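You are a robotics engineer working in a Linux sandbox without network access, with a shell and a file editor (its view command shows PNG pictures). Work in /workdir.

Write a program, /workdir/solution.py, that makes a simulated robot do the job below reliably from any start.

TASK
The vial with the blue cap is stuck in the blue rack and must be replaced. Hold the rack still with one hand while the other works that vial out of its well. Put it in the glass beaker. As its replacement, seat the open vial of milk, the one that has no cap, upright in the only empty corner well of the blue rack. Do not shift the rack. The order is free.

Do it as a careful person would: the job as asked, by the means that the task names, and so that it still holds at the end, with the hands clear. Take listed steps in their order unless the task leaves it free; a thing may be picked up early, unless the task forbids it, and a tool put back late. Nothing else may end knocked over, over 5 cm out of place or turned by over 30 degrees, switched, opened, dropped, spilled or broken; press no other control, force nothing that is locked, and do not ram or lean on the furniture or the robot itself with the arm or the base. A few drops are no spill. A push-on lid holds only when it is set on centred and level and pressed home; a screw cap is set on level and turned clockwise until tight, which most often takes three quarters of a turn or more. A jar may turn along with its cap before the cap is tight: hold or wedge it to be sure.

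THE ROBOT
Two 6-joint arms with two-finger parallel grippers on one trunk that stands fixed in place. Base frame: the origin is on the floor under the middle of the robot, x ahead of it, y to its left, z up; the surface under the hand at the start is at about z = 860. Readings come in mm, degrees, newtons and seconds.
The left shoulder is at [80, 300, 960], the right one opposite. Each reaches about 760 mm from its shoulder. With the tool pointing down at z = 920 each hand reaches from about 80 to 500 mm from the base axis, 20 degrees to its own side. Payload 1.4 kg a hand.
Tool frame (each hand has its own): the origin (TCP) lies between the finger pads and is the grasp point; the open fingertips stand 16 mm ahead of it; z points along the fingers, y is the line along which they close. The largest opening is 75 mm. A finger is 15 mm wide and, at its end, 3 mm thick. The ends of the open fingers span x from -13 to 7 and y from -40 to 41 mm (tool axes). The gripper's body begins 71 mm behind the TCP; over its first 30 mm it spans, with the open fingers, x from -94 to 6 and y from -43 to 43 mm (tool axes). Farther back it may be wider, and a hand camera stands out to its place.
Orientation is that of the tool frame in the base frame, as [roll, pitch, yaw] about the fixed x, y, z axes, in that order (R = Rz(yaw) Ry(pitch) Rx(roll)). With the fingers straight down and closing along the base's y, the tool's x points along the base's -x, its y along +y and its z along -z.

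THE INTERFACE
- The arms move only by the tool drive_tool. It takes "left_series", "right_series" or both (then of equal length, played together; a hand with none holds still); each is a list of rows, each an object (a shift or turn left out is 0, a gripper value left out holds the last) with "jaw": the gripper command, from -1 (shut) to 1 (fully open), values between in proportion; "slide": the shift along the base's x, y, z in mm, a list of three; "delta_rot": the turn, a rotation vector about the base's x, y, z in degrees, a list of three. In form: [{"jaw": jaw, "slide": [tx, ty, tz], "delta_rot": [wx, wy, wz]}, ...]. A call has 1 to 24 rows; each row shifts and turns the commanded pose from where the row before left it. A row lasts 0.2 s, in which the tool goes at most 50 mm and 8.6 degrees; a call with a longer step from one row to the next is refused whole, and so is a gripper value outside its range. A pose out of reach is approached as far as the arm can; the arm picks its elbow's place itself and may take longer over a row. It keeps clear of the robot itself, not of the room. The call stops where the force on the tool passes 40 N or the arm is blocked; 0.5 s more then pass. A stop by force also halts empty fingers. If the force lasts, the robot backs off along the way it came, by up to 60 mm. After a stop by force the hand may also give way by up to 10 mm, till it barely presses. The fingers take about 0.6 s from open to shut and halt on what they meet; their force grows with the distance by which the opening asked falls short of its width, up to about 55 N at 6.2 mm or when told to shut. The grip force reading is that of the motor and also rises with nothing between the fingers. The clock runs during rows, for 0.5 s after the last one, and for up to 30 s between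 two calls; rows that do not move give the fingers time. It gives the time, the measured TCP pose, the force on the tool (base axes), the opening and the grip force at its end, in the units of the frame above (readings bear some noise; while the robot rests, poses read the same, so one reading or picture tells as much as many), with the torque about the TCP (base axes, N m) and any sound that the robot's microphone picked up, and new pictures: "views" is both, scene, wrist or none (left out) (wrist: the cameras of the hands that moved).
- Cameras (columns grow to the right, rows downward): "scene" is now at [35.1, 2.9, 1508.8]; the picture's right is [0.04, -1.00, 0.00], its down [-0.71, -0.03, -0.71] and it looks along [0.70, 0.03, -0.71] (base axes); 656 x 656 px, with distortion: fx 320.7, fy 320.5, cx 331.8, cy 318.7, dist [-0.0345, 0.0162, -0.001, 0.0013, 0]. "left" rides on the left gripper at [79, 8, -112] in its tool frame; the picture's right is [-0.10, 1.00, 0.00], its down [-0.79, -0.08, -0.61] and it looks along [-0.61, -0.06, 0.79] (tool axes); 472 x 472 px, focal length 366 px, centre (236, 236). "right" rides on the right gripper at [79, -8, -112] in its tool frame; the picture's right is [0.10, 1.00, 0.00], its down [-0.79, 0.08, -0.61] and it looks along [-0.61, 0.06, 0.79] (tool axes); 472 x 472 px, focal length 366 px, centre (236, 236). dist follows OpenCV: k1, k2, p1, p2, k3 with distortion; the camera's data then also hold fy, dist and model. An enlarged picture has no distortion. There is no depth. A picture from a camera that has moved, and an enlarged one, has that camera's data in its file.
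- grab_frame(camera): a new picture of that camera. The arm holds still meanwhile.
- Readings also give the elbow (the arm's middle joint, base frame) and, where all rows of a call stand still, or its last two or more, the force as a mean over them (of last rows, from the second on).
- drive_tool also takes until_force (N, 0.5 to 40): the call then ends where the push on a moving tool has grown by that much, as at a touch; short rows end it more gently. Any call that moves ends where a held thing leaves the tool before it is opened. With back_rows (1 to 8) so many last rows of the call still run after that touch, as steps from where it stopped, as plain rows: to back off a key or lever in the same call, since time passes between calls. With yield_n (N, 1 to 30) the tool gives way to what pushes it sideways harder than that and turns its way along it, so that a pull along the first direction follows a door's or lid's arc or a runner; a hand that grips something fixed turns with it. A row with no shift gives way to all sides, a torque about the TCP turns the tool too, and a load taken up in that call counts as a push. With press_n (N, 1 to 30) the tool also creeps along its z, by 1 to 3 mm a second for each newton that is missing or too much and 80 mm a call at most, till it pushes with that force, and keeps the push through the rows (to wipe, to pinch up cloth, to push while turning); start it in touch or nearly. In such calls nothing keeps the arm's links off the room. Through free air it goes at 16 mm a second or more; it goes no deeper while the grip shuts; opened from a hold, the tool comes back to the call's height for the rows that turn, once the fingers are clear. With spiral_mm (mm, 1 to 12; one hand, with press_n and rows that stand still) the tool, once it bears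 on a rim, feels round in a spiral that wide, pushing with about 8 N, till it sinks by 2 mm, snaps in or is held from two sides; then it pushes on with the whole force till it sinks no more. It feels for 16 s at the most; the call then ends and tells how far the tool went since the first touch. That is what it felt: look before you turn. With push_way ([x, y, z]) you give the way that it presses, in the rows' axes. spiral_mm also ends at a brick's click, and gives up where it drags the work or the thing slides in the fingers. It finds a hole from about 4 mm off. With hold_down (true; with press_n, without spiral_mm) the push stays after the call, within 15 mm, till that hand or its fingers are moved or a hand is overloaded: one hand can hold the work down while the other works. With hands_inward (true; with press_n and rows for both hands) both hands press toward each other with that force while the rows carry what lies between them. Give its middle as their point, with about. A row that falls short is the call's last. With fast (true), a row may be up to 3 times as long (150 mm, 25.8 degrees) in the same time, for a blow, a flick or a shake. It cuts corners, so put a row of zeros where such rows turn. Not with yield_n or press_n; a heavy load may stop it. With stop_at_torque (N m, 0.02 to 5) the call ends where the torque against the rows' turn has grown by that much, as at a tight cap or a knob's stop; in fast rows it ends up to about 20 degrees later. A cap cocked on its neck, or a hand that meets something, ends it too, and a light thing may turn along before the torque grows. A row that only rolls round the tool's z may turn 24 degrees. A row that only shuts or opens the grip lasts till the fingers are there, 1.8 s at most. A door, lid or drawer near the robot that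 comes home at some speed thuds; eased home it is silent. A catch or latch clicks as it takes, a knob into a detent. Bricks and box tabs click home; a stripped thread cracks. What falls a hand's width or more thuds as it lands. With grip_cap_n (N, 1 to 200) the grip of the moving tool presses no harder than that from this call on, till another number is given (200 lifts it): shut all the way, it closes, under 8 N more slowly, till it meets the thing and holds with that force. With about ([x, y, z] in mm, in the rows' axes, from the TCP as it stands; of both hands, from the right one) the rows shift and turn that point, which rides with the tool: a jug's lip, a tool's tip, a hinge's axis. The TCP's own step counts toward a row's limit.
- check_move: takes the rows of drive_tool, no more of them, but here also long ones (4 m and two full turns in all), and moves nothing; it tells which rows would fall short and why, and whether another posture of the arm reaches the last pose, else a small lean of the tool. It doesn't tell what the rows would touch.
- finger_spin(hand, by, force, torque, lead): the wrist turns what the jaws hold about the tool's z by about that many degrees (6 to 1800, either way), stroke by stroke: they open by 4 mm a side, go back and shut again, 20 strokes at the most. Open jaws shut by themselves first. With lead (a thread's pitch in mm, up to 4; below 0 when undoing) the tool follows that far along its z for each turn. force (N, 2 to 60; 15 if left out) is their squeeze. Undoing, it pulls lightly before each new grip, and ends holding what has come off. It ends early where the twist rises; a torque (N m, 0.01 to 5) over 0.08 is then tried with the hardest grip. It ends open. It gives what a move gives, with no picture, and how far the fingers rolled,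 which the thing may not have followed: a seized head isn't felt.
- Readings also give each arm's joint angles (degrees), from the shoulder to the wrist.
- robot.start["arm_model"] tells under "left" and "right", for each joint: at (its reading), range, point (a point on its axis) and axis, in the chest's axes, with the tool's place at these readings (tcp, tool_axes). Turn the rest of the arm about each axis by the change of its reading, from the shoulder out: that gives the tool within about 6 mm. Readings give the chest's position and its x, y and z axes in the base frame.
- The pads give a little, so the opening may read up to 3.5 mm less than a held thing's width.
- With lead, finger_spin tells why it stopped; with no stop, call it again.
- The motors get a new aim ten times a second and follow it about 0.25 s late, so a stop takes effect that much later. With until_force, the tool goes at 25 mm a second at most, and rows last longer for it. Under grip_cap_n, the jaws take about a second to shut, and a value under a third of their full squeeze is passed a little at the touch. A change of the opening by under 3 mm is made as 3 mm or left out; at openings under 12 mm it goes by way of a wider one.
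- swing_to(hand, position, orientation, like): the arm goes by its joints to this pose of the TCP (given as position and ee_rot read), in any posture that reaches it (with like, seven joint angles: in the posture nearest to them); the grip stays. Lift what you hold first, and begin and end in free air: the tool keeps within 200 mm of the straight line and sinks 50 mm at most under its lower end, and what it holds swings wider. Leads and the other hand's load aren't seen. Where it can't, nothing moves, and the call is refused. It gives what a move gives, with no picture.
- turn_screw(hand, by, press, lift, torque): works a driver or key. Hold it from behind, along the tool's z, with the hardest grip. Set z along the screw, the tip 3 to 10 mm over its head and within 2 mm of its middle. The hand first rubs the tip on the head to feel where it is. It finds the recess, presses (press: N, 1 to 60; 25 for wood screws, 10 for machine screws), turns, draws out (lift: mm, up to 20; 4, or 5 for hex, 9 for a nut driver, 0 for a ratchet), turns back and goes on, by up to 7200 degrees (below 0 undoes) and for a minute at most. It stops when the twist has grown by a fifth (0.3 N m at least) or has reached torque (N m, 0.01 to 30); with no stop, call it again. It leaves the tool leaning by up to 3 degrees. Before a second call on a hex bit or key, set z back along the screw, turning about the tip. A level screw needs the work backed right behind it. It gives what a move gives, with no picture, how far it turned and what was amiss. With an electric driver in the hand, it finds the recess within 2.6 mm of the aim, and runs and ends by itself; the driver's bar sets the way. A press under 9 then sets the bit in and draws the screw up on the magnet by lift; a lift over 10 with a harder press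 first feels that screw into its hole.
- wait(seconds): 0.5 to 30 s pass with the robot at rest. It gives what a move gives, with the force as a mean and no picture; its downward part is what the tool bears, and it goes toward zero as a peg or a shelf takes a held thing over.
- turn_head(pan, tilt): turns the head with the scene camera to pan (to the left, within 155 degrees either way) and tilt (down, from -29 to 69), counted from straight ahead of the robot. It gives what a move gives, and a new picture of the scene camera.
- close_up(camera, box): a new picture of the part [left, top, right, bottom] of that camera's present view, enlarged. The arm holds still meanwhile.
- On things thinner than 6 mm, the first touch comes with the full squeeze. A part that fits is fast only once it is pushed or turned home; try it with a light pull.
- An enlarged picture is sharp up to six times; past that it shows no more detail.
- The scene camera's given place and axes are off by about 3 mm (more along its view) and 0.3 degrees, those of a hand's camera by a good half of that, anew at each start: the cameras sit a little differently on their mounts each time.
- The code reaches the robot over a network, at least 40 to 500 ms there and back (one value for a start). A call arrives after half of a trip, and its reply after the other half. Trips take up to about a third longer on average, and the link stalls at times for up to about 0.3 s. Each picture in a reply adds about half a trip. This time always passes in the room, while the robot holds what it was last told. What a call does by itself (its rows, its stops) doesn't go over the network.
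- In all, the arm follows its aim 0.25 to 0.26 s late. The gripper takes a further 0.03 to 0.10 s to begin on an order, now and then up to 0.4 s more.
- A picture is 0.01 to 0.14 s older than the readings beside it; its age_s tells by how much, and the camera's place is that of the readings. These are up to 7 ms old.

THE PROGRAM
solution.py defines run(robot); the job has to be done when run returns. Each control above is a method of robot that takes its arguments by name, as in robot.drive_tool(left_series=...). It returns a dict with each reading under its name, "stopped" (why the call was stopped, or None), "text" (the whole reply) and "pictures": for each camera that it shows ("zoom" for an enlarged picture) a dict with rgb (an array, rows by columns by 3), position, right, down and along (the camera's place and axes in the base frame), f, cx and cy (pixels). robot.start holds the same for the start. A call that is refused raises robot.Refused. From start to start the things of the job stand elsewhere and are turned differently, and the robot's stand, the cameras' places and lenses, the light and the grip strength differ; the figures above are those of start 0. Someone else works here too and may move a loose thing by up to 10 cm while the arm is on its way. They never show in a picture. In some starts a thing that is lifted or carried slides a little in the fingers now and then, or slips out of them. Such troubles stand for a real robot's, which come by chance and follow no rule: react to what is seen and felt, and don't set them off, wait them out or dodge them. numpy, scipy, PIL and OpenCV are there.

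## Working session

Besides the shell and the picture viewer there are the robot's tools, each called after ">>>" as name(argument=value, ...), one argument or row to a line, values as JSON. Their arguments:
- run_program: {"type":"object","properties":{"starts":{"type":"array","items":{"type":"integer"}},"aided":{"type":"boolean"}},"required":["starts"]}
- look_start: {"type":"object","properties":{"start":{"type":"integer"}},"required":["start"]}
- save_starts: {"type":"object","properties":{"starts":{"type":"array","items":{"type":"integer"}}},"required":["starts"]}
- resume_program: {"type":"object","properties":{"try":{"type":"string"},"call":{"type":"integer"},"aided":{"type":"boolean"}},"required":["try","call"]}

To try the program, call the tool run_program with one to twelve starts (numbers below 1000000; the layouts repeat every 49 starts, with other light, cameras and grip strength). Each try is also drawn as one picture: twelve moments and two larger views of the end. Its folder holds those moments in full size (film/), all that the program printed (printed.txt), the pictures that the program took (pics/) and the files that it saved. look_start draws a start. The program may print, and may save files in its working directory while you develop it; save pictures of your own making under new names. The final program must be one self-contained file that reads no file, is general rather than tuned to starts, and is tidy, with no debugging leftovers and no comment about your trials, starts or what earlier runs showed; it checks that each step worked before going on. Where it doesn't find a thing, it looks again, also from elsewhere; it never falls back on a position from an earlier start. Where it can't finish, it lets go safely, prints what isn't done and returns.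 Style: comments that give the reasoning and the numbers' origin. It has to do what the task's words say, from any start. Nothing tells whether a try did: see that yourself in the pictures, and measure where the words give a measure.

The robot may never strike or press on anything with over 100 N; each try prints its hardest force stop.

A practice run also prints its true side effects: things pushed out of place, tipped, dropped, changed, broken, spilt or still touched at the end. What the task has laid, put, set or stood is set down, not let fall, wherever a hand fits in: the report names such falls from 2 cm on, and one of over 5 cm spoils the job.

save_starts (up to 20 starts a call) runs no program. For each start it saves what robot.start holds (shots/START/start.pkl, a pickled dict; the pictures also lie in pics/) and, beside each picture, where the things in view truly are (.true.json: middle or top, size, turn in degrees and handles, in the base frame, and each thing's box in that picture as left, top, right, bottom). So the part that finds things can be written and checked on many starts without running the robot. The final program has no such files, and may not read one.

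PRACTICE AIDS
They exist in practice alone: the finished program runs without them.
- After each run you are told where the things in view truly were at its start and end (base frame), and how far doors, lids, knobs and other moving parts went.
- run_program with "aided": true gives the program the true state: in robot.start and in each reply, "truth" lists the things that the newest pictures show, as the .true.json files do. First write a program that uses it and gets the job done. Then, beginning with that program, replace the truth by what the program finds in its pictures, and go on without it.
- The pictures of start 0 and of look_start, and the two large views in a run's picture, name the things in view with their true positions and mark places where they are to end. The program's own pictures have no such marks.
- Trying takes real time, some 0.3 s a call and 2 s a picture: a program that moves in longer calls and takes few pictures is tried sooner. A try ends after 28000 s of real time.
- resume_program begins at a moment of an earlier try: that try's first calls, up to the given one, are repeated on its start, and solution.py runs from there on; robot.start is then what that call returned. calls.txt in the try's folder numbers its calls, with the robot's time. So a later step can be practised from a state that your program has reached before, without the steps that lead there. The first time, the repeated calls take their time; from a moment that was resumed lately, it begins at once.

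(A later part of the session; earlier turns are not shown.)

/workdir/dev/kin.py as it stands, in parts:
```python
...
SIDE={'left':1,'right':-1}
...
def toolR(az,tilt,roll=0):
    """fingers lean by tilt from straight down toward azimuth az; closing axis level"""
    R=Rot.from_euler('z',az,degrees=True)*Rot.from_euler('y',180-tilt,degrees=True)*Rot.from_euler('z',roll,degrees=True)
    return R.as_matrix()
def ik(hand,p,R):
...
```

>>> run_program(
  starts=[0],
  aided=true,
)

```text
start 0: the program ran to its end; ended at 27 s after 14 calls; force stops 0; side effects: none; picture: runs/005_start0/film.png
truly, at the start (base frame, mm): sample rack middle [634.0, 187.0, 903.0], turned 16.0 degrees; lab beaker middle [514.0, -64.0, 907.0], turned -163.0 degrees; spare vial middle [530.0, -209.0, 898.0], turned -66.0 degrees; sample vial middle [460.0, 210.0, 923.0], turned 106.0 degrees; vial cap middle [460.0, 210.0, 958.0], turned 106.0 degrees; vial cap middle [505.0, 223.0, 958.0], turned 106.0 degrees; vial cap middle [549.0, 235.0, 958.0], turned 106.0 degrees; sample vial middle [497.0, 77.0, 923.0], turned 106.0 degrees; vial cap middle [593.0, 247.0, 958.0], turned 106.0 degrees; vial cap middle [497.0, 77.0, 958.0], turned 106.0 degrees; vial cap middle [638.0, 260.0, 958.0], turned 106.0 degrees; right bench drawer middle [552.0, -13.0, 718.0], slid to 0.0 (shut 0.0, open 360.0); mixer switch middle [698.0, -90.0, 896.0], turned to 0.0 degrees (shut 0.0, open 60.0); vortex mixer plug middle [778.0, -318.0, 935.0], turned 180.0 degrees; vial cap middle [682.0, 272.0, 958.0], turned 106.0 degrees; vortex mixer cord middle [793.0, -227.0, 870.0]
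truly, at the end (base frame, mm): sample rack middle [634.0, 187.0, 903.0], turned 16.0 degrees; spare vial middle [675.0, 127.0, 923.0], turned 106.0 degrees; lab beaker middle [514.0, -64.0, 907.0], turned -163.0 degrees; spare vial middle [530.0, -209.0, 898.0], turned -66.0 degrees; vial cap middle [675.0, 127.0, 958.0], turned 106.0 degrees; vial cap middle [593.0, 247.0, 958.0], turned 106.0 degrees; vial cap middle [638.0, 260.0, 958.0], turned 106.0 degrees; vial cap middle [549.0, 235.0, 958.0], turned 106.0 degrees; sample vial middle [549.0, 235.0, 923.0], turned 106.0 degrees; vial cap middle [505.0, 223.0, 958.0], turned 106.0 degrees; vial cap middle [497.0, 77.0, 958.0], turned 106.0 degrees; sample vial middle [505.0, 223.0, 923.0], turned 106.0 degrees; sample vial middle [497.0, 77.0, 923.0], turned 106.0 degrees; vial cap middle [460.0, 210.0, 958.0], turned 106.0 degrees; sample vial middle [460.0, 210.0, 923.0], turned 106.0 degrees; mixer switch middle [698.0, -90.0, 896.0], turned to 0.0 degrees (shut 0.0, open 60.0)
truly, parts that move: right bench drawer slides from 0 (shut) to 360 (open) mm: 0 at the start, 0 to 0 on the way, 0 at the end; mixer switch turns from 0 (shut) to 60 (open) degrees: 0 at the start, 0 to 0 on the way, 0 at the end; right bay front latch turns from 0 (shut) to 90 (open) degrees: 90 at the start, 90 to 90 on the way, 90 at the end; mixer cup slides from 0 (shut) to 4 (open) mm: -0 at the start, -0 to -0 on the way, -0 at the end
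left cmd [ 305.7  299.7 1086.3] err [ -0.3   0.2 -52.4] [-0.  -0.5  0. ] F [-1.7, 0.3, -3.4] [-0.2, 4.5, 0.0, 87.5, 87.5, 89.5, -0.4] None 1.6
right cmd [ 397.8 -297.8 1085.2] err [ -2.3  -0.1 -75.5] [ 0.  -0.   0.1] F [-3.6, 0.0, -1.8] [0.3, 24.9, 0.0, 67.2, 87.6, 89.7, -0.4] None 3.3
left cmd [ 300.  480. 1100.] err [ -3.4  -0.6 -54.1] [0.3 0.4 0.2] F [-2.9, -3.0, -4.5] [-37.2, -1.6, 0.0, 90.8, 71.0, 88.1, -6.8] None 5.2
right cmd [ 300. -480. 1100.] err [ -0.8  -1.7 -77.7] [ 0.2  0.5 -0. ] F [0.5, 2.3, 1.4] [-37.5, -1.6, 0.0, 96.3, 65.9, 87.6, -7.1] None 7.3
time: 7.3
left_position: [296.6, 479.5, 1046.0]
left_ee_rot: [179.4, 19.8, -150.0]
left_ft_force: [-2.4, -1.6, -3.2]
left_moment: [0.02, 0.03, 0.07]
left_finger_gap: 75.1
left_grasp_force: 0.1
left_joint angles: [-37.2, -1.6, 0.0, 90.8, 71.0, 88.1, -6.8]
left_elbow: [70.0, 308.1, 1224.1]
right_position: [299.2, -481.7, 1022.3]
right_ee_rot: [-179.9, 19.5, 150.0]
right_ft_force: [0.5, 2.3, 1.4]
right_moment: [0.05, 0.06, -0.08]
right_finger_gap: 75.1
right_grasp_force: 0.0
right_joint angles: [-37.5, -1.6, 0.0, 96.3, 65.9, 87.6, -7.1]
right_elbow: [69.9, -308.0, 1224.0]
right joints allow a turn about the tool's z of: [130.0, -110.0]
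chest position: [-0.2, -0.1, 959.8]
chest axes: [[1.0, 0.0, 0.0], [0.0, 1.0, 0.0], [0.0, 0.0, 1.0]]
head pan, tilt: [2.1, 45.2]
4.06 times; it has an f, cx and cy of its own {'position': array([  35.1,    2.9, 1508.8]), 'right': array([ 0.0358, -0.9994,  0.    ]), 'down': array([-0.7086, -0.0254, -0.7052]), 'along': array([ 0.7047,  0.0252, -0.709 ]), 'f': 1302.3, 'cx': 581.9, 'cy': 322.0, 'age_s': 0.025} (656, 656, 3)
right cmd [ 400. -200. 1100.] err [ -1.8  -2.1 -76.7] [-0.4  0.3 -0.5] F [-6.5, 3.8, -3.6] [-3.9, 16.3, 0.0, 86.2, 83.6, 30.6, -96.8] None 13.2
right cmd [ 400.    0. 1150.] err [  0.9  -1.6 -71.1] [ 0.2 -1.1 -0.1] F [0.2, -0.4, 3.2] [21.2, 8.4, 0.0, 118.6, -37.6, 21.3, -0.6] None 15.3
right cmd [ 400. -200. 1100.] err [ -2.8   1.3 -79.1] [0.6 0.4 0.3] F [-2.5, 1.6, -2.3] [4.8, -2.6, 0.0, 104.1, 49.1, 53.9, -45.5] None 18.7
right cmd [ 480. -209. 1000.] err [ -1.9  -2.2 -74. ] [ 0.2 -0.4  0.1] F [-8.7, -2.2, -2.0] [12.1, 21.2, 0.0, 92.6, 40.7, 90.8, 1.8] None 21.0
left cmd [ 520.  200. 1060.] err [ -3.1   2.9 -52.4] [-0.1  0.1  0.5] F [-7.9, 1.9, -3.1] [11.6, 21.0, 0.0, 77.4, 46.8, 88.2, -2.3] None 23.9
left cmd [ 640.  140. 1020.] err [  0.1   2.6 -48.2] [-0.3 -0.3 -0.1] F [2.8, -0.6, 1.3] [15.1, 40.6, 0.0, 63.5, 25.5, 89.8, 0.1] None 26.0
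taken
```

```bash
cd /workdir; ls runs/005_start0 runs/005_start0/*; cat runs/005_start0/calls.txt | cut -c1-200
```

```text
runs/005_start0/calls.txt
runs/005_start0/film.png
runs/005_start0/printed.txt
runs/005_start0/solution.py

runs/005_start0:
calls.txt
film
film.png
pics
printed.txt
solution.py

runs/005_start0/film:
00_0s.png
01_5s.png
02_5s.png
03_7s.png
04_13s.png
05_13s.png
06_15s.png
07_15s.png
08_21s.png
09_26s.png
10_26s.png
11_27s.png

runs/005_start0/pics:
000_left.json
000_left.png
000_right.json
000_right.png
000_scene.json
000_scene.png
005_scene.json
005_scene.png
006_zoom.json
006_zoom.png
007_zoom.json
007_zoom.png
010_right.json
010_right.png
010_scene.json
010_scene.png
011_zoom.json
011_zoom.png
013_right.json
013_right.png
015_left.json
015_left.png
016_left.json
016_left.png
016_scene.json
016_scene.png
017_left.json
017_left.png
1 1.6 s drive_tool
2 3.3 s drive_tool
3 5.2 s drive_tool
4 7.3 s drive_tool
5 8.0 s close_up
6 8.6 s close_up
7 13.2 s drive_tool
8 15.3 s drive_tool
9 16.1 s close_up
10 18.7 s drive_tool
11 21.0 s drive_tool
12 23.9 s drive_tool
13 26.0 s drive_tool
14 26.8 s grab_frame
```

View /workdir/runs/005_start0/film.png

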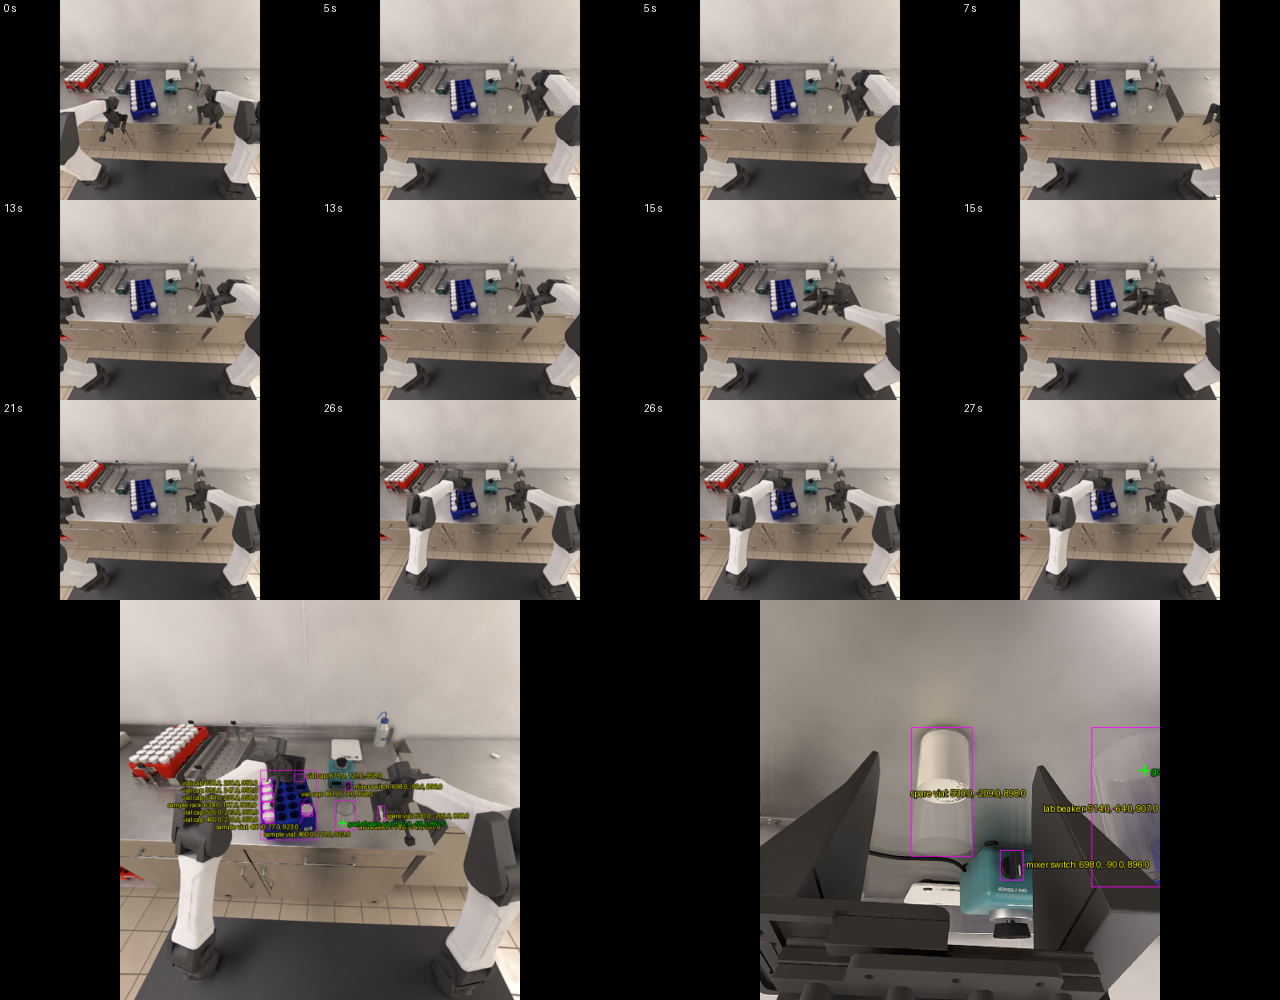

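```bash
cd /workdir; cat > dev/cat.py <<'E'
import sys,cv2,numpy as np
# usage: cat.py out ncols size files...
out,n,S=sys.argv[1],int(sys.argv[2]),int(sys.argv[3])
ims=[]
for f in sys.argv[4:]:
    im=cv2.imread(f); k=S/max(im.shape[:2]); im=cv2.resize(im,None,fx=k,fy=k,interpolation=cv2.INTER_AREA if k<1 else cv2.INTER_CUBIC)
    c=np.zeros((S,S,3),np.uint8); c[:im.shape[0],:im.shape[1]]=im[:S,:S]
    cv2.putText(c,'/'.join(f.split('/')[-3:]).replace('pics/','').replace('.png',''),(4,16),0,0.5,(0,255,255),1); ims.append(c)
while len(ims)%n: ims.append(ims[0]*0)
cv2.imwrite(out,np.vstack([np.hstack(ims[k:k+n]) for k in range(0,len(ims),n)]))
E
P=runs/005_start0/pics; python3 dev/cat.py dev/a.png 3 656 $P/006_zoom.png $P/007_zoom.png $P/011_zoom.png $P/013_right.png $P/015_left.png $P/016_left.png
```

```text
(no output)
```

View /workdir/dev/a.png

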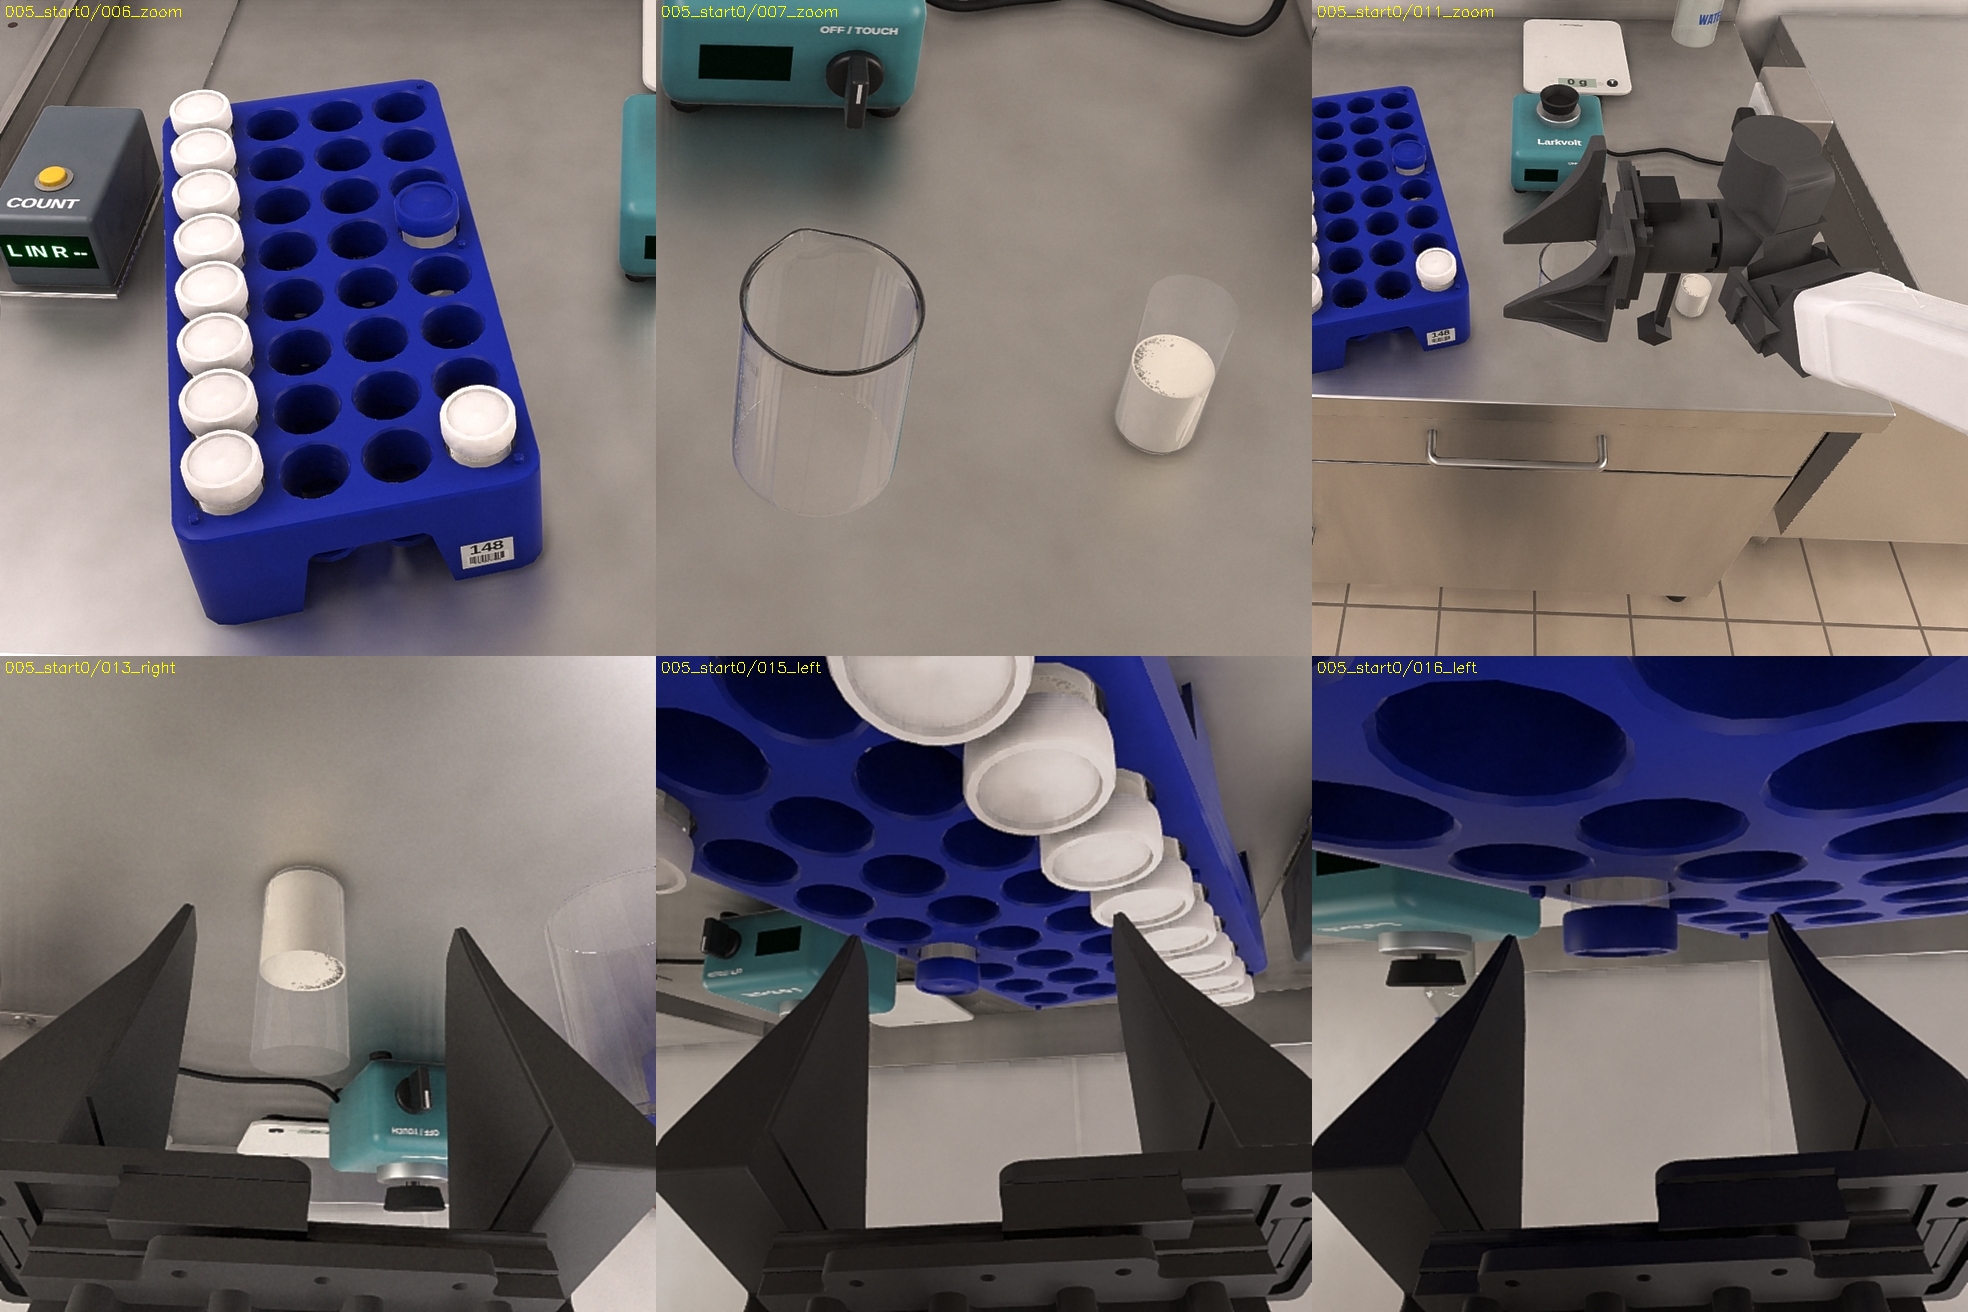

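```bash
cd /workdir; cat > dev/base.py <<'E'
import numpy as np, pickle, sys
from scipy.spatial.transform import Rotation as Rot
sys.path.insert(0,'/workdir/dev')
from kin import *
np.set_printoptions(precision=1,suppress=True,linewidth=200)
class B:
    def __init__(s,robot):
        s.robot=robot; s.r=robot.start; s.log=[]
    def pose(s,h):
        return np.array(s.r[h+'_position']),Rot.from_euler('xyz',s.r[h+'_ee_rot'],degrees=True).as_matrix()
    def call(s,name,**kw):
        r=getattr(s.robot,name)(**kw)
        if 'left_position' in r: s.r=r
        s.log.append((name,kw,r)); return r
    def show(s,h,tag=''):
        r=s.r; print('%5.1f'%r['time'],h[0],tag,r[h+'_position'],r[h+'_ee_rot'],'F',r[h+'_ft_force'],'M',r[h+'_moment'],'gap',r[h+'_finger_gap'],r[h+'_grasp_force'],r['stopped'] or '')
    def rel(s,h,d=(0,0,0),w=(0,0,0),step=40,jaw=None,n=None,**kw):
        d=np.array(d,float);w=np.array(w,float)
        n=n or max(1,int(np.ceil(max(np.linalg.norm(d)/step,np.linalg.norm(w)/8))))
        rows=[{'slide':(d/n).tolist(),'delta_rot':(w/n).tolist()} for _ in range(n)]
        if jaw is not None: rows[0]['jaw']=jaw
        r=s.call('drive_tool',**{h+'_series':rows},**kw); s.show(h); return r
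    def go(s,h,p,R,**kw):
        p0,R0=s.pose(h)
        q=ik(h,p,R)
        assert q is not None and abs(q[4])<88 and abs(q[6])<118,(p,q)
        return s.rel(h,np.array(p)-p0,Rot.from_matrix(R@R0.T).as_rotvec(degrees=True),**kw)
    def radial(s,h,p): return np.degrees(np.arctan2(p[1]-300*SIDE[h],p[0]-60))
    def up(s):
        for h in SIDE:
            p,R=s.pose(h)
            if p[2]<1000: s.rel(h,[0,0,100])
            s.go(h,[330,480*SIDE[h],1080],toolR(33*SIDE[h],30))
    def save(s,name='log.pkl'): pickle.dump(s.log,open(name,'wb'))
E
cat > solution.py <<'E'
import sys; sys.path.insert(0,'/workdir/dev')
from base import *
def run(robot):
    b=B(robot); b.up()
    b.call('close_up',camera='scene',box=[190,240,350,400])
    for p,az,t in [([560,170,1060],-15,35),([560,170,1020],-15,35),([620,150,1040],-15,45),([660,140,1010],-15,52),([500,150,1050],-20,25),([460,150,1030],-20,15),([460,150,1030],10,15),([500,100,1030],-50,30)]:
        b.go('left',p,toolR(az,t),views='wrist')
    b.go('left',[600,450,1060],toolR(15,60))
    b.go('left',[620,450,1020],toolR(15,90))
    b.rel('left',[0,0,-110],step=5,until_force=10,views='both')
    print(b.r['text'])
    b.rel('left',[0,0,100])
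    b.go('left',[330,480,1080],toolR(33,30))
    for p,az,t in [([480,-100,1100],30,30),([540,100,1060],40,55),([500,80,1040],40,45),([520,90,1020],20,55)]:
        b.go('right',p,toolR(az,t),views='wrist')
    b.save()
E
```

```text
(no output)
```

>>> run_program(
  starts=[0],
  aided=true,
)

```text
start 0: the program crashed; ended at 38 s after 18 calls; force stops 0; side effects: none; picture: runs/006_start0/film.png
truly, at the start (base frame, mm): sample rack middle [634.0, 187.0, 903.0], turned 16.0 degrees; lab beaker middle [514.0, -64.0, 907.0], turned -163.0 degrees; spare vial middle [530.0, -209.0, 898.0], turned -66.0 degrees; sample vial middle [460.0, 210.0, 923.0], turned 106.0 degrees; vial cap middle [460.0, 210.0, 958.0], turned 106.0 degrees; vial cap middle [505.0, 223.0, 958.0], turned 106.0 degrees; vial cap middle [549.0, 235.0, 958.0], turned 106.0 degrees; sample vial middle [497.0, 77.0, 923.0], turned 106.0 degrees; vial cap middle [593.0, 247.0, 958.0], turned 106.0 degrees; vial cap middle [497.0, 77.0, 958.0], turned 106.0 degrees; vial cap middle [638.0, 260.0, 958.0], turned 106.0 degrees; right bench drawer middle [552.0, -13.0, 718.0], slid to 0.0 (shut 0.0, open 360.0); mixer switch middle [698.0, -90.0, 896.0], turned to 0.0 degrees (shut 0.0, open 60.0); vortex mixer plug middle [778.0, -318.0, 935.0], turned 180.0 degrees; vial cap middle [682.0, 272.0, 958.0], turned 106.0 degrees; vortex mixer cord middle [793.0, -227.0, 870.0]
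truly, at the end (base frame, mm): sample rack middle [634.0, 187.0, 903.0], turned 16.0 degrees; spare vial middle [675.0, 127.0, 923.0], turned 106.0 degrees; lab beaker middle [514.0, -64.0, 907.0], turned -163.0 degrees; spare vial middle [530.0, -209.0, 898.0], turned -66.0 degrees; vial cap middle [460.0, 210.0, 958.0], turned 106.0 degrees; vial cap middle [505.0, 223.0, 958.0], turned 106.0 degrees; sample vial middle [460.0, 210.0, 923.0], turned 106.0 degrees; vial cap middle [549.0, 235.0, 958.0], turned 106.0 degrees; sample vial middle [505.0, 223.0, 923.0], turned 106.0 degrees; sample vial middle [549.0, 235.0, 923.0], turned 106.0 degrees; vial cap middle [593.0, 247.0, 958.0], turned 106.0 degrees; right bay front latch middle [692.0, 575.0, 984.0], turned to 90.0 degrees (shut 0.0, open 90.0); sample vial middle [593.0, 247.0, 923.0], turned 106.0 degrees; vial cap middle [638.0, 260.0, 958.0], turned 106.0 degrees; sample vial middle [638.0, 260.0, 923.0], turned 106.0 degrees; vial cap middle [682.0, 272.0, 958.0], turned 106.0 degrees
truly, parts that move: right bench drawer slides from 0 (shut) to 360 (open) mm: 0 at the start, 0 to 0 on the way, 0 at the end; mixer switch turns from 0 (shut) to 60 (open) degrees: 0 at the start, 0 to 0 on the way, 0 at the end; right bay front latch turns from 0 (shut) to 90 (open) degrees: 90 at the start, 90 to 90 on the way, 90 at the end; count button slides from 0 (shut) to 3 (open) mm: -0 at the start, -0 to -0 on the way, -0 at the end
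9] M [-0.06, -0.05, -0.04] gap 75.1 0.0 
 21.1 l  [457.9, 149.6, 1030.5] [-179.7, 15.0, -169.8] F [-3.9, 3.5, -3.2] M [-0.05, 0.01, -0.1] gap 75.1 0.1 
 23.8 l  [498.0, 101.3, 1034.3] [179.1, 30.0, 130.3] F [-7.8, 2.7, -3.3] M [0.03, -0.02, 0.03] gap 75.1 0.0 
 26.9 l  [598.9, 445.7, 1056.4] [179.7, 59.9, -166.5] F [1.1, -0.1, 0.5] M [-0.02, 0.12, -0.06] gap 75.1 0.1 
 28.7 l  [622.6, 453.6, 1029.7] [-15.1, 88.9, 0.2] F [0.5, 0.6, 3.4] M [0.02, 0.08, -0.03] gap 75.1 0.1 
 33.0 l  [625.4, 455.5, 965.7] [-4.2, 87.0, 11.1] F [-0.7, -0.2, -0.5] M [-0.14, 0.49, 0.03] gap 75.1 0.0 stopped in row 17 (left hand): the force on the tool changed by as much as was asked; the commanded pose now lies on the row's line, as far along as the tool got
time: 33.0
left_position: [625.4, 455.5, 965.7]
left_ee_rot: [-4.2, 87.0, 11.1]
left_ft_force: [-0.7, -0.2, -0.5]
left_moment: [-0.14, 0.49, 0.03]
left_finger_gap: 75.1
left_grasp_force: 0.0
left_joint angles: [-15.4, 34.3, 0.0, 115.3, -62.6, 89.9, 0.2]
left_elbow: [223.0, 345.0, 1178.1]
right_position: [328.7, -481.1, 1081.2]
right_ee_rot: [-179.4, 29.8, 146.9]
right_ft_force: [0.3, 0.5, 0.9]
right_moment: [0.01, -0.04, 0.02]
right_finger_gap: 75.1
right_grasp_force: 0.0
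right_joint angles: [-33.8, -3.0, 0.0, 86.4, 66.8, 90.2, -0.6]
right_elbow: [65.0, -302.9, 1223.9]
left joints allow a turn about the tool's z of: [110.0, -110.0]
chest position: [-0.3, -0.2, 959.8]
chest axes: [[1.0, 0.0, 0.0001], [0.0, 1.0, 0.0001], [-0.0001, -0.0001, 1.0]]
head pan, tilt: [2.1, 45.2]
stopped in row 17 (left hand): the force on the tool changed by as much as was asked; the commanded pose now lies on the row's line, as far along as the tool got
 35.0 l  [625.7, 456.5, 1053.3] [-8.6, 88.5, 6.8] F [-2.7, -0.9, -2.9] M [0.05, -0.12, 0.0] gap 75.1 0.0 
 37.5 l  [327.4, 478.9, 1090.4] [-179.8, 31.3, -146.4] F [0.8, -1.0, 0.2] M [0.02, -0.02, 0.11] gap 75.1 0.1 
Traceback (most recent call last):
  File "solution.py", line 15, in run
    b.go('right',p,toolR(az,t),views='wrist')
    ~~~~^^^^^^^^^^^^^^^^^^^^^^^^^^^^^^^^^^^^^
  File "/workdir/dev/base.py", line 26, in go
    assert q is not None and abs(q[4])<88 and abs(q[6])<118,(p,q)
           ^^^^^^^^^^^^^^^^^^^^^^^^^^^^^^^^^^^^^^^^^^^^^^^^
AssertionError: ([480, -100, 1100], None)
```

```bash
cd /workdir; P=runs/006_start0/pics; ls $P | grep png | tr '\n' ' '; python3 - <<'E'
import cv2,glob
f=sorted(glob.glob('/workdir/runs/006_start0/pics/*scene.png'))[-1]
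im=cv2.imread(f)[200:420,40:260]; cv2.imwrite('/workdir/dev/b.png',im)
E
python3 dev/cat.py dev/a.png 4 472 dev/b.png $(ls $P/*left.png | tail -n +2)
```

```text
000_left.png 000_right.png 000_scene.png 006_zoom.png 007_left.png 009_left.png 010_left.png 011_left.png 012_left.png 014_left.png 015_left.png 016_left.png 020_left.png 020_scene.png 
```

View /workdir/dev/a.png

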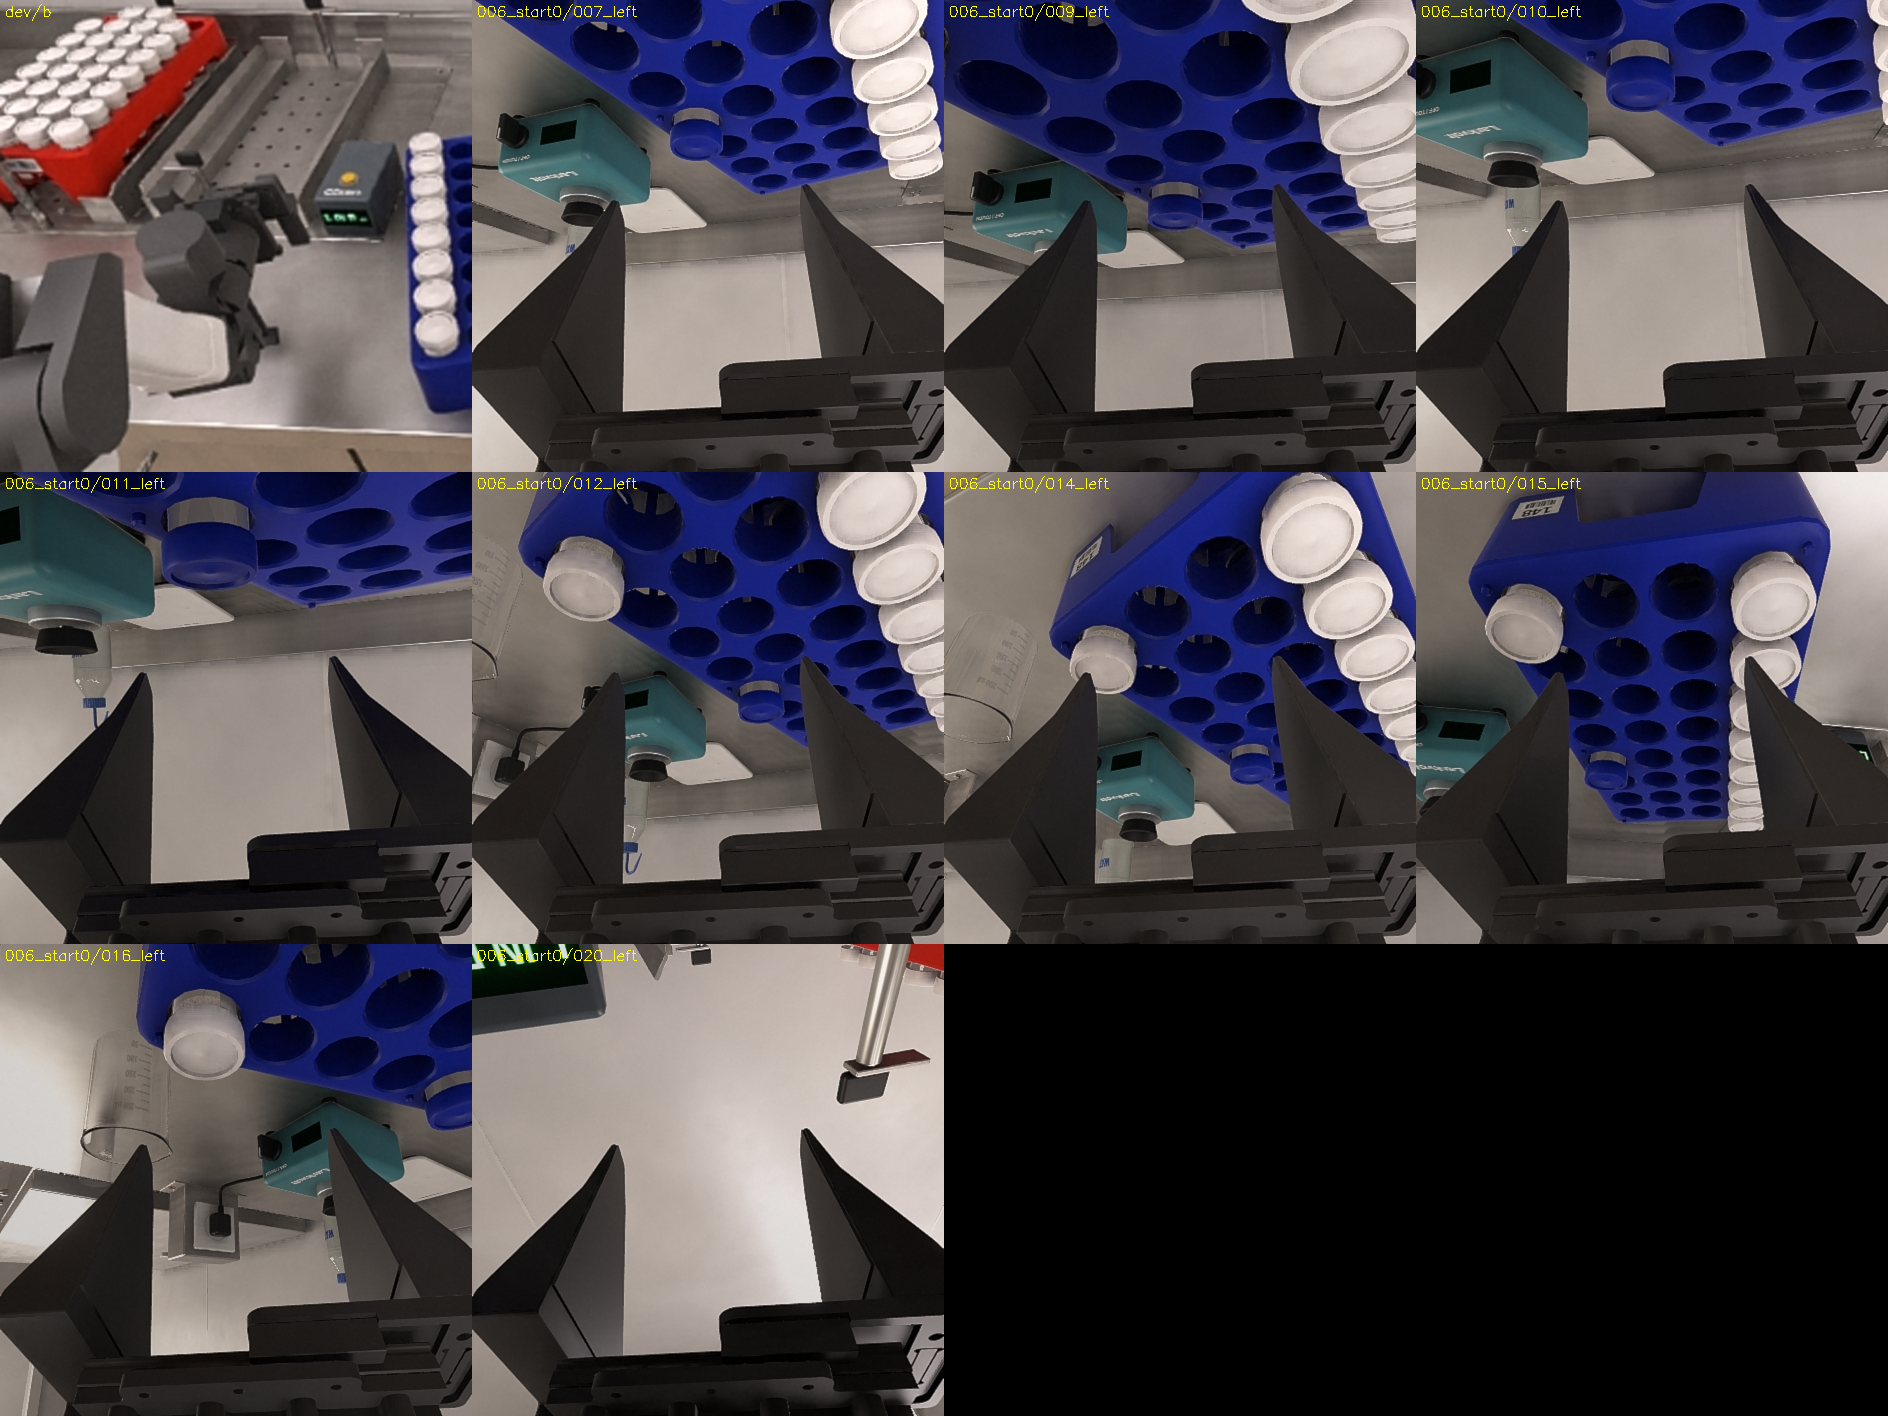

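```bash
cd /workdir; cat > dev/vis.py <<'E'
import numpy as np, cv2, json
from scipy.spatial.transform import Rotation as Rot
BENCH=860.;TOP=941.;PITCH=46.;HALF=np.array([193.,98.]);WELL_R=19.;CHAM=1.5
CAP_R=21.;CAP_LO=951.;CAP_HI=965.;VIAL_R=17.5
WELLS=np.array([[(i-3.5)*PITCH,(j-1.5)*PITCH] for i in range(8) for j in range(4)])
def rotz(a): return Rot.from_euler('z',a,degrees=True).as_matrix()
def rotv(w): return Rot.from_rotvec(w,degrees=True).as_matrix()
class View:
    def __init__(s,rgb,pos,R,f,c): s.rgb,s.pos,s.R,s.f,s.c=rgb,np.array(pos,float),R,f,np.array(c,float)
    @staticmethod
    def of(p):
        R=Rot.from_matrix(np.array([p['right'],p['down'],p['along']]).T).as_matrix()
        return View(p['rgb'],p['position'],R,p['f'],(p['cx']-0.5,p['cy']-0.5))
    def moved(s,R,t): return View(s.rgb,R@s.pos+t,R@s.R,s.f,s.c)
    def px(s,P):
        q=(np.asarray(P)-s.pos)@s.R; return s.c+s.f*q[...,:2]/np.maximum(q[...,2:],1.0)
    def rays(s,uv):
        q=(np.asarray(uv,float)-s.c)/s.f; return np.concatenate([q,np.ones_like(q[...,:1])],-1)@s.R.T
    def on_plane(s,uv,z):
        d=s.rays(uv); return s.pos+d*((z-s.pos[2])/d[...,2:])
def load(f):
    p=json.load(open(f.replace('.png','.json'))); p['rgb']=cv2.imread(f)[...,::-1].copy(); return View.of(p)
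def sample(img,uv):
    uv=np.asarray(uv,np.float32); sh=uv.shape[:-1]; m=uv.reshape(-1,sh[-1],2) if len(sh)>1 else uv.reshape(1,-1,2)
    return cv2.remap(img,m[...,0],m[...,1],cv2.INTER_LINEAR,borderMode=cv2.BORDER_REPLICATE).reshape(sh+img.shape[2:])
def blueness(rgb):
    c=cv2.GaussianBlur(rgb.astype(np.float32),(0,0),0.8)
    return (c[...,2]-np.maximum(c[...,0],c[...,1]))/(c[...,2]+12)
def hits_cap(o,d,xy,lo=TOP,hi=CAP_HI,r=CAP_R):
    dz=np.where(np.abs(d[...,2])<1e-6,1e-6,d[...,2]); t0=(lo-o[2])/dz;t1=(hi-o[2])/dz
    a,b=np.maximum(np.minimum(t0,t1),0),np.maximum(t0,t1); e=xy-o[:2]
    t=np.clip((d[...,:2]@e)/((d[...,:2]**2).sum(-1)+1e-9),a,np.maximum(a,b))
    return (b>0)&(((t[...,None]*d[...,:2]-e)**2).sum(-1)<r*r)
def render(v,uv,occ):
    """classes 0 other,1 blue,2 hole,3 white; v in rack frame"""
    d=v.rays(uv);o=v.pos; dd=np.where(np.abs(d)<1e-6,1e-6,d)
    t0=(np.r_[-HALF,BENCH+15]-o)/dd;t1=(np.r_[HALF,TOP]-o)/dd
    body=(np.minimum(t0,t1).max(-1)<np.maximum(t0,t1).min(-1))&(np.maximum(t0,t1).min(-1)>0)
    p=o[:2]+d[...,:2]*t1[...,2:]
    hole=(t1[...,2]>0)&(np.abs(p)<[4*PITCH,2*PITCH]).all(-1)&(((p%PITCH-PITCH/2)**2).sum(-1)<(WELL_R+0.5)**2)
    c=np.where(hole,2,body.astype(int))
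    for k in sorted(np.nonzero(occ)[0],key=lambda k:-np.linalg.norm(WELLS[k]-o[:2])):
        c[hits_cap(o,d,WELLS[k])]=3 if occ[k]==1 else 1
    return c
def well_edges(v,occ):
    a=np.arange(24)*np.pi/12; n=np.c_[np.cos(a),np.sin(a)]
    C=np.repeat(WELLS[occ==0],24,0);N=np.tile(n,((occ==0).sum(),1))
    P=np.c_[C+WELL_R*N,np.full(len(C),TOP-CHAM)]
    d=v.pos-P; hidden=(d[:,:2]*N).sum(1)>d[:,2]
    P[hidden]+=CHAM*np.c_[N,np.ones(len(N))][hidden]
    T=np.c_[-N[:,1],N[:,0],0*N[:,0]]
    ok=((P-v.pos)@v.R[:,2]>25)
    for k in np.nonzero(occ)[0]: ok&=~hits_cap(v.pos,P-v.pos,WELLS[k],r=CAP_R+2,hi=CAP_HI+1)
    uv=v.px(P);t=v.px(P+0.1*T)-uv;nn=np.c_[t[:,1],-t[:,0]];nn/=np.linalg.norm(nn,axis=1,keepdims=True)+1e-9
    ctr=v.px(np.c_[C,np.full(len(C),TOP)]); size=((uv-ctr)*nn).sum(1); nn*=np.sign(size)[:,None]
    ok&=((uv>3)&(uv<np.array(v.rgb.shape[1::-1])-4)).all(1)&(np.abs(size)>3)
    return P[ok],uv[ok],nn[ok]
def nudge(v,x,pivot):
    R=rotv(x[3:]); return v.moved(R,pivot-R@pivot+x[:3])
def refine(v0,x,occ,pivot,sig,reach=(10,6,4,3,2,2)):
    B=cv2.GaussianBlur(v0.rgb[...,2].astype(np.float32),(0,0),0.9);bl=blueness(v0.rgb)
    L=np.log(B+10)
    for rch in reach:
        v=nudge(v0,x,pivot);P,uv,n=well_edges(v,occ)
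        if len(P)<10: return x,0,0,9
        s=np.arange(-rch-1.5,rch+1.6,0.5); q=uv[:,None]+s[None,:,None]*n[:,None]
        pr=sample(L,q);b=sample(bl,q)
        g=(pr[:,4:]-pr[:,:-4])*(b[:,4:]>0.3)*(b[:,:-4]>0.15);ss=s[2:-2]
        k=np.clip(g.argmax(1),1,len(ss)-2);i=np.arange(len(k))
        g0,g1,g2=g[i,k-1],g[i,k],g[i,k+1]; ok=(g1>0.08)&(g1>=g0)&(g1>=g2)
        off=ss[k]+0.25*(g0-g2)/np.minimum(g0-2*g1+g2,-1e-6)
        tgt=(uv+off[:,None]*n)[ok];P,n=P[ok],n[ok]
        if len(P)<10: return x,0,0,9
        res=lambda x:((nudge(v0,x,pivot).px(P)-tgt)*n).sum(1)
        for it in range(3):
            r=res(x);J=np.array([(res(x+e*0.01)-r)/0.01 for e in np.eye(6)]).T
            w=1/(1+(r/(0.25*rch))**2)/(0.5*rch)**2
            H=J.T@(J*w[:,None])+np.diag(1/sig**2); x=x-np.linalg.solve(H,J.T@(w*r)+x/sig**2)
    r=res(x); return x,(np.abs(r)<1).sum(),len(ok),np.median(np.abs(r))
def classes(rgb):
    bl=blueness(rgb)>0.3; c=cv2.GaussianBlur(rgb.astype(np.float32),(0,0),1.0)
    lvl=np.percentile(c[...,2][bl],85) if bl.any() else 100
    local=cv2.dilate(np.where(bl,c[...,2],0).astype(np.float32),np.ones((41,41),np.uint8))
    dark=bl&(c[...,2]<0.62*local)
    return bl,dark
def draw(v,occ,name=None,k=2):
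    im=cv2.resize(v.rgb[...,::-1],None,fx=k,fy=k,interpolation=cv2.INTER_CUBIC).copy()
    P,uv,n=well_edges(v,occ)
    for p in uv: cv2.circle(im,tuple(np.round((p+0.5)*k-0.5).astype(int).tolist()),1,(0,255,0),-1)
    a=np.arange(36)*np.pi/18
    pts=[np.c_[WELLS[j]+CAP_R*np.c_[np.cos(a),np.sin(a)],np.full(36,z)] for j in np.nonzero(occ)[0] for z in (CAP_HI,CAP_LO)]
    s=np.linspace(-1,1,80)
    for z in (TOP,BENCH):
      for sg in(-1,1): pts+=[np.c_[s*HALF[0],0*s+sg*HALF[1],0*s+z],np.c_[0*s+sg*HALF[0],s*HALF[1],0*s+z]]
    P=np.vstack(pts);P=P[(P-v.pos)@v.R[:,2]>20]
    for p in v.px(P):
        if abs(p).max()<5000: cv2.circle(im,tuple(np.round((p+0.5)*k-0.5).astype(int).tolist()),1,(0,0,255),-1)
    if name: cv2.imwrite(name,im)
    return im
OCC=np.zeros(32,int);OCC[3::4]=1;OCC[0]=1;OCC[16]=2
def to_rack(v,xy,yaw):
    R=rotz(yaw).T; return v.moved(R,-R@np.r_[xy,0])
def coarse(v,occ,k=4,pad=18):
    bl,dark=classes(v.rgb);h,w=bl.shape
    sm=lambda m:cv2.resize(m.astype(np.float32),(w//k,h//k),interpolation=cv2.INTER_AREA)
    hand=(v.rgb.max(-1)<70)&~bl
    A,D,O=sm(bl&~dark),sm(dark),sm(~bl&~hand)
    g=(np.arange(-pad,w//k+pad)+0.5)*k-0.5; uv=np.stack(np.meshgrid(g,g),-1)
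    out=[]
    for roll in(-4,0,4):
        vv=View(v.rgb,v.pos,v.R@rotz(roll),v.f,v.c); c=render(vv,uv,occ)
        T=lambda m,I:cv2.matchTemplate(m.astype(np.float32),I,cv2.TM_CCORR)
        S=T(c==1,A-0.5*D-O)+T(c==2,D-A-0.5*O)+T((c==0)|(c==3),-A-D+0*O)
        pk=np.argwhere((S==cv2.dilate(S,np.ones((5,5)))))
        for i,j in pk:
            sh=(np.array([j,i])-pad)*k/v.f
            out.append((S[i,j],vv.R@rotv(np.degrees([-sh[1],sh[0],0]))@v.R.T))
    out.sort(key=lambda o:-o[0]); return out
def fit(v,occ,pivot,sig=np.array([8,8,8,4,4,4.]),n=4):
    best=None
    for sc,R in coarse(v,occ)[:n]:
        x=np.r_[R@(pivot-v.pos)-(pivot-v.pos),Rot.from_matrix(R).as_rotvec(degrees=True)]
        x,good,tot,med=refine(v,x,occ,pivot,sig,reach=(14,10,7,4,3,2,2))
        if best is None or good>best[1]: best=(x,good,tot,med,sc)
    return best
E
cat > dev/t1.py <<'E'
import sys,glob,time; sys.path.insert(0,'dev')
from vis import *
np.set_printoptions(precision=1,suppress=True,linewidth=200)
ims=[]
for f in sorted(glob.glob('runs/006_start0/pics/*left.png'))[1:-1]+['runs/005_start0/pics/015_left.png']:
    v=to_rack(load(f),[634.3,186.8],16.0)
    # TCP from camera
    Rc=np.array([[-0.10,1.0,0],[-0.79,-0.08,-0.61],[-0.61,-0.06,0.79]]).T
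    tcp=v.pos+v.R@Rc.T@np.array([-79,-8,112.])
    t=time.time();x,good,tot,med,sc=fit(v,OCC,tcp)
    print(f[-12:],rotz(16)@x[:3],rotz(16)@x[3:],good,tot,round(med,2),round(time.time()-t,2))
    ims.append(cv2.resize(draw(nudge(v,x,tcp),OCC),(640,640),interpolation=cv2.INTER_AREA))
cv2.imwrite('dev/a.png',np.vstack([np.hstack(ims[k:k+3]) for k in range(0,9,3)]))
E
python3 dev/t1.py
```

```text
007_left.png [-5.7  1.7  1. ] [-2.9  0.1  1. ] 318 359 0.55 0.34
009_left.png [-5.6  1.9 -0.8] [-3.   0.3  1.1] 327 429 0.54 0.36
010_left.png [-6.2  3.2  0.3] [-3.   0.2  0.5] 215 250 0.59 0.31
011_left.png [-5.4  1.8 -1.6] [-2.7  0.1 -0.1] 138 190 0.54 0.3
012_left.png [-5.5  0.9  1.1] [-2.8  0.3  1.8] 322 487 0.54 0.33
014_left.png [-5.9  0.   2. ] [-2.7  0.4  2.1] 227 496 0.52 0.32
015_left.png [-5.4 -3.2  2. ] [-3.   0.1  2.1] 438 501 0.54 0.34
016_left.png [-5.   3.5  1.4] [-2.4  0.7  1.6] 108 138 0.49 0.29
015_left.png [-6.3 -0.3  0.3] [-2.7 -0.1  1.2] 317 422 0.47 0.34
```

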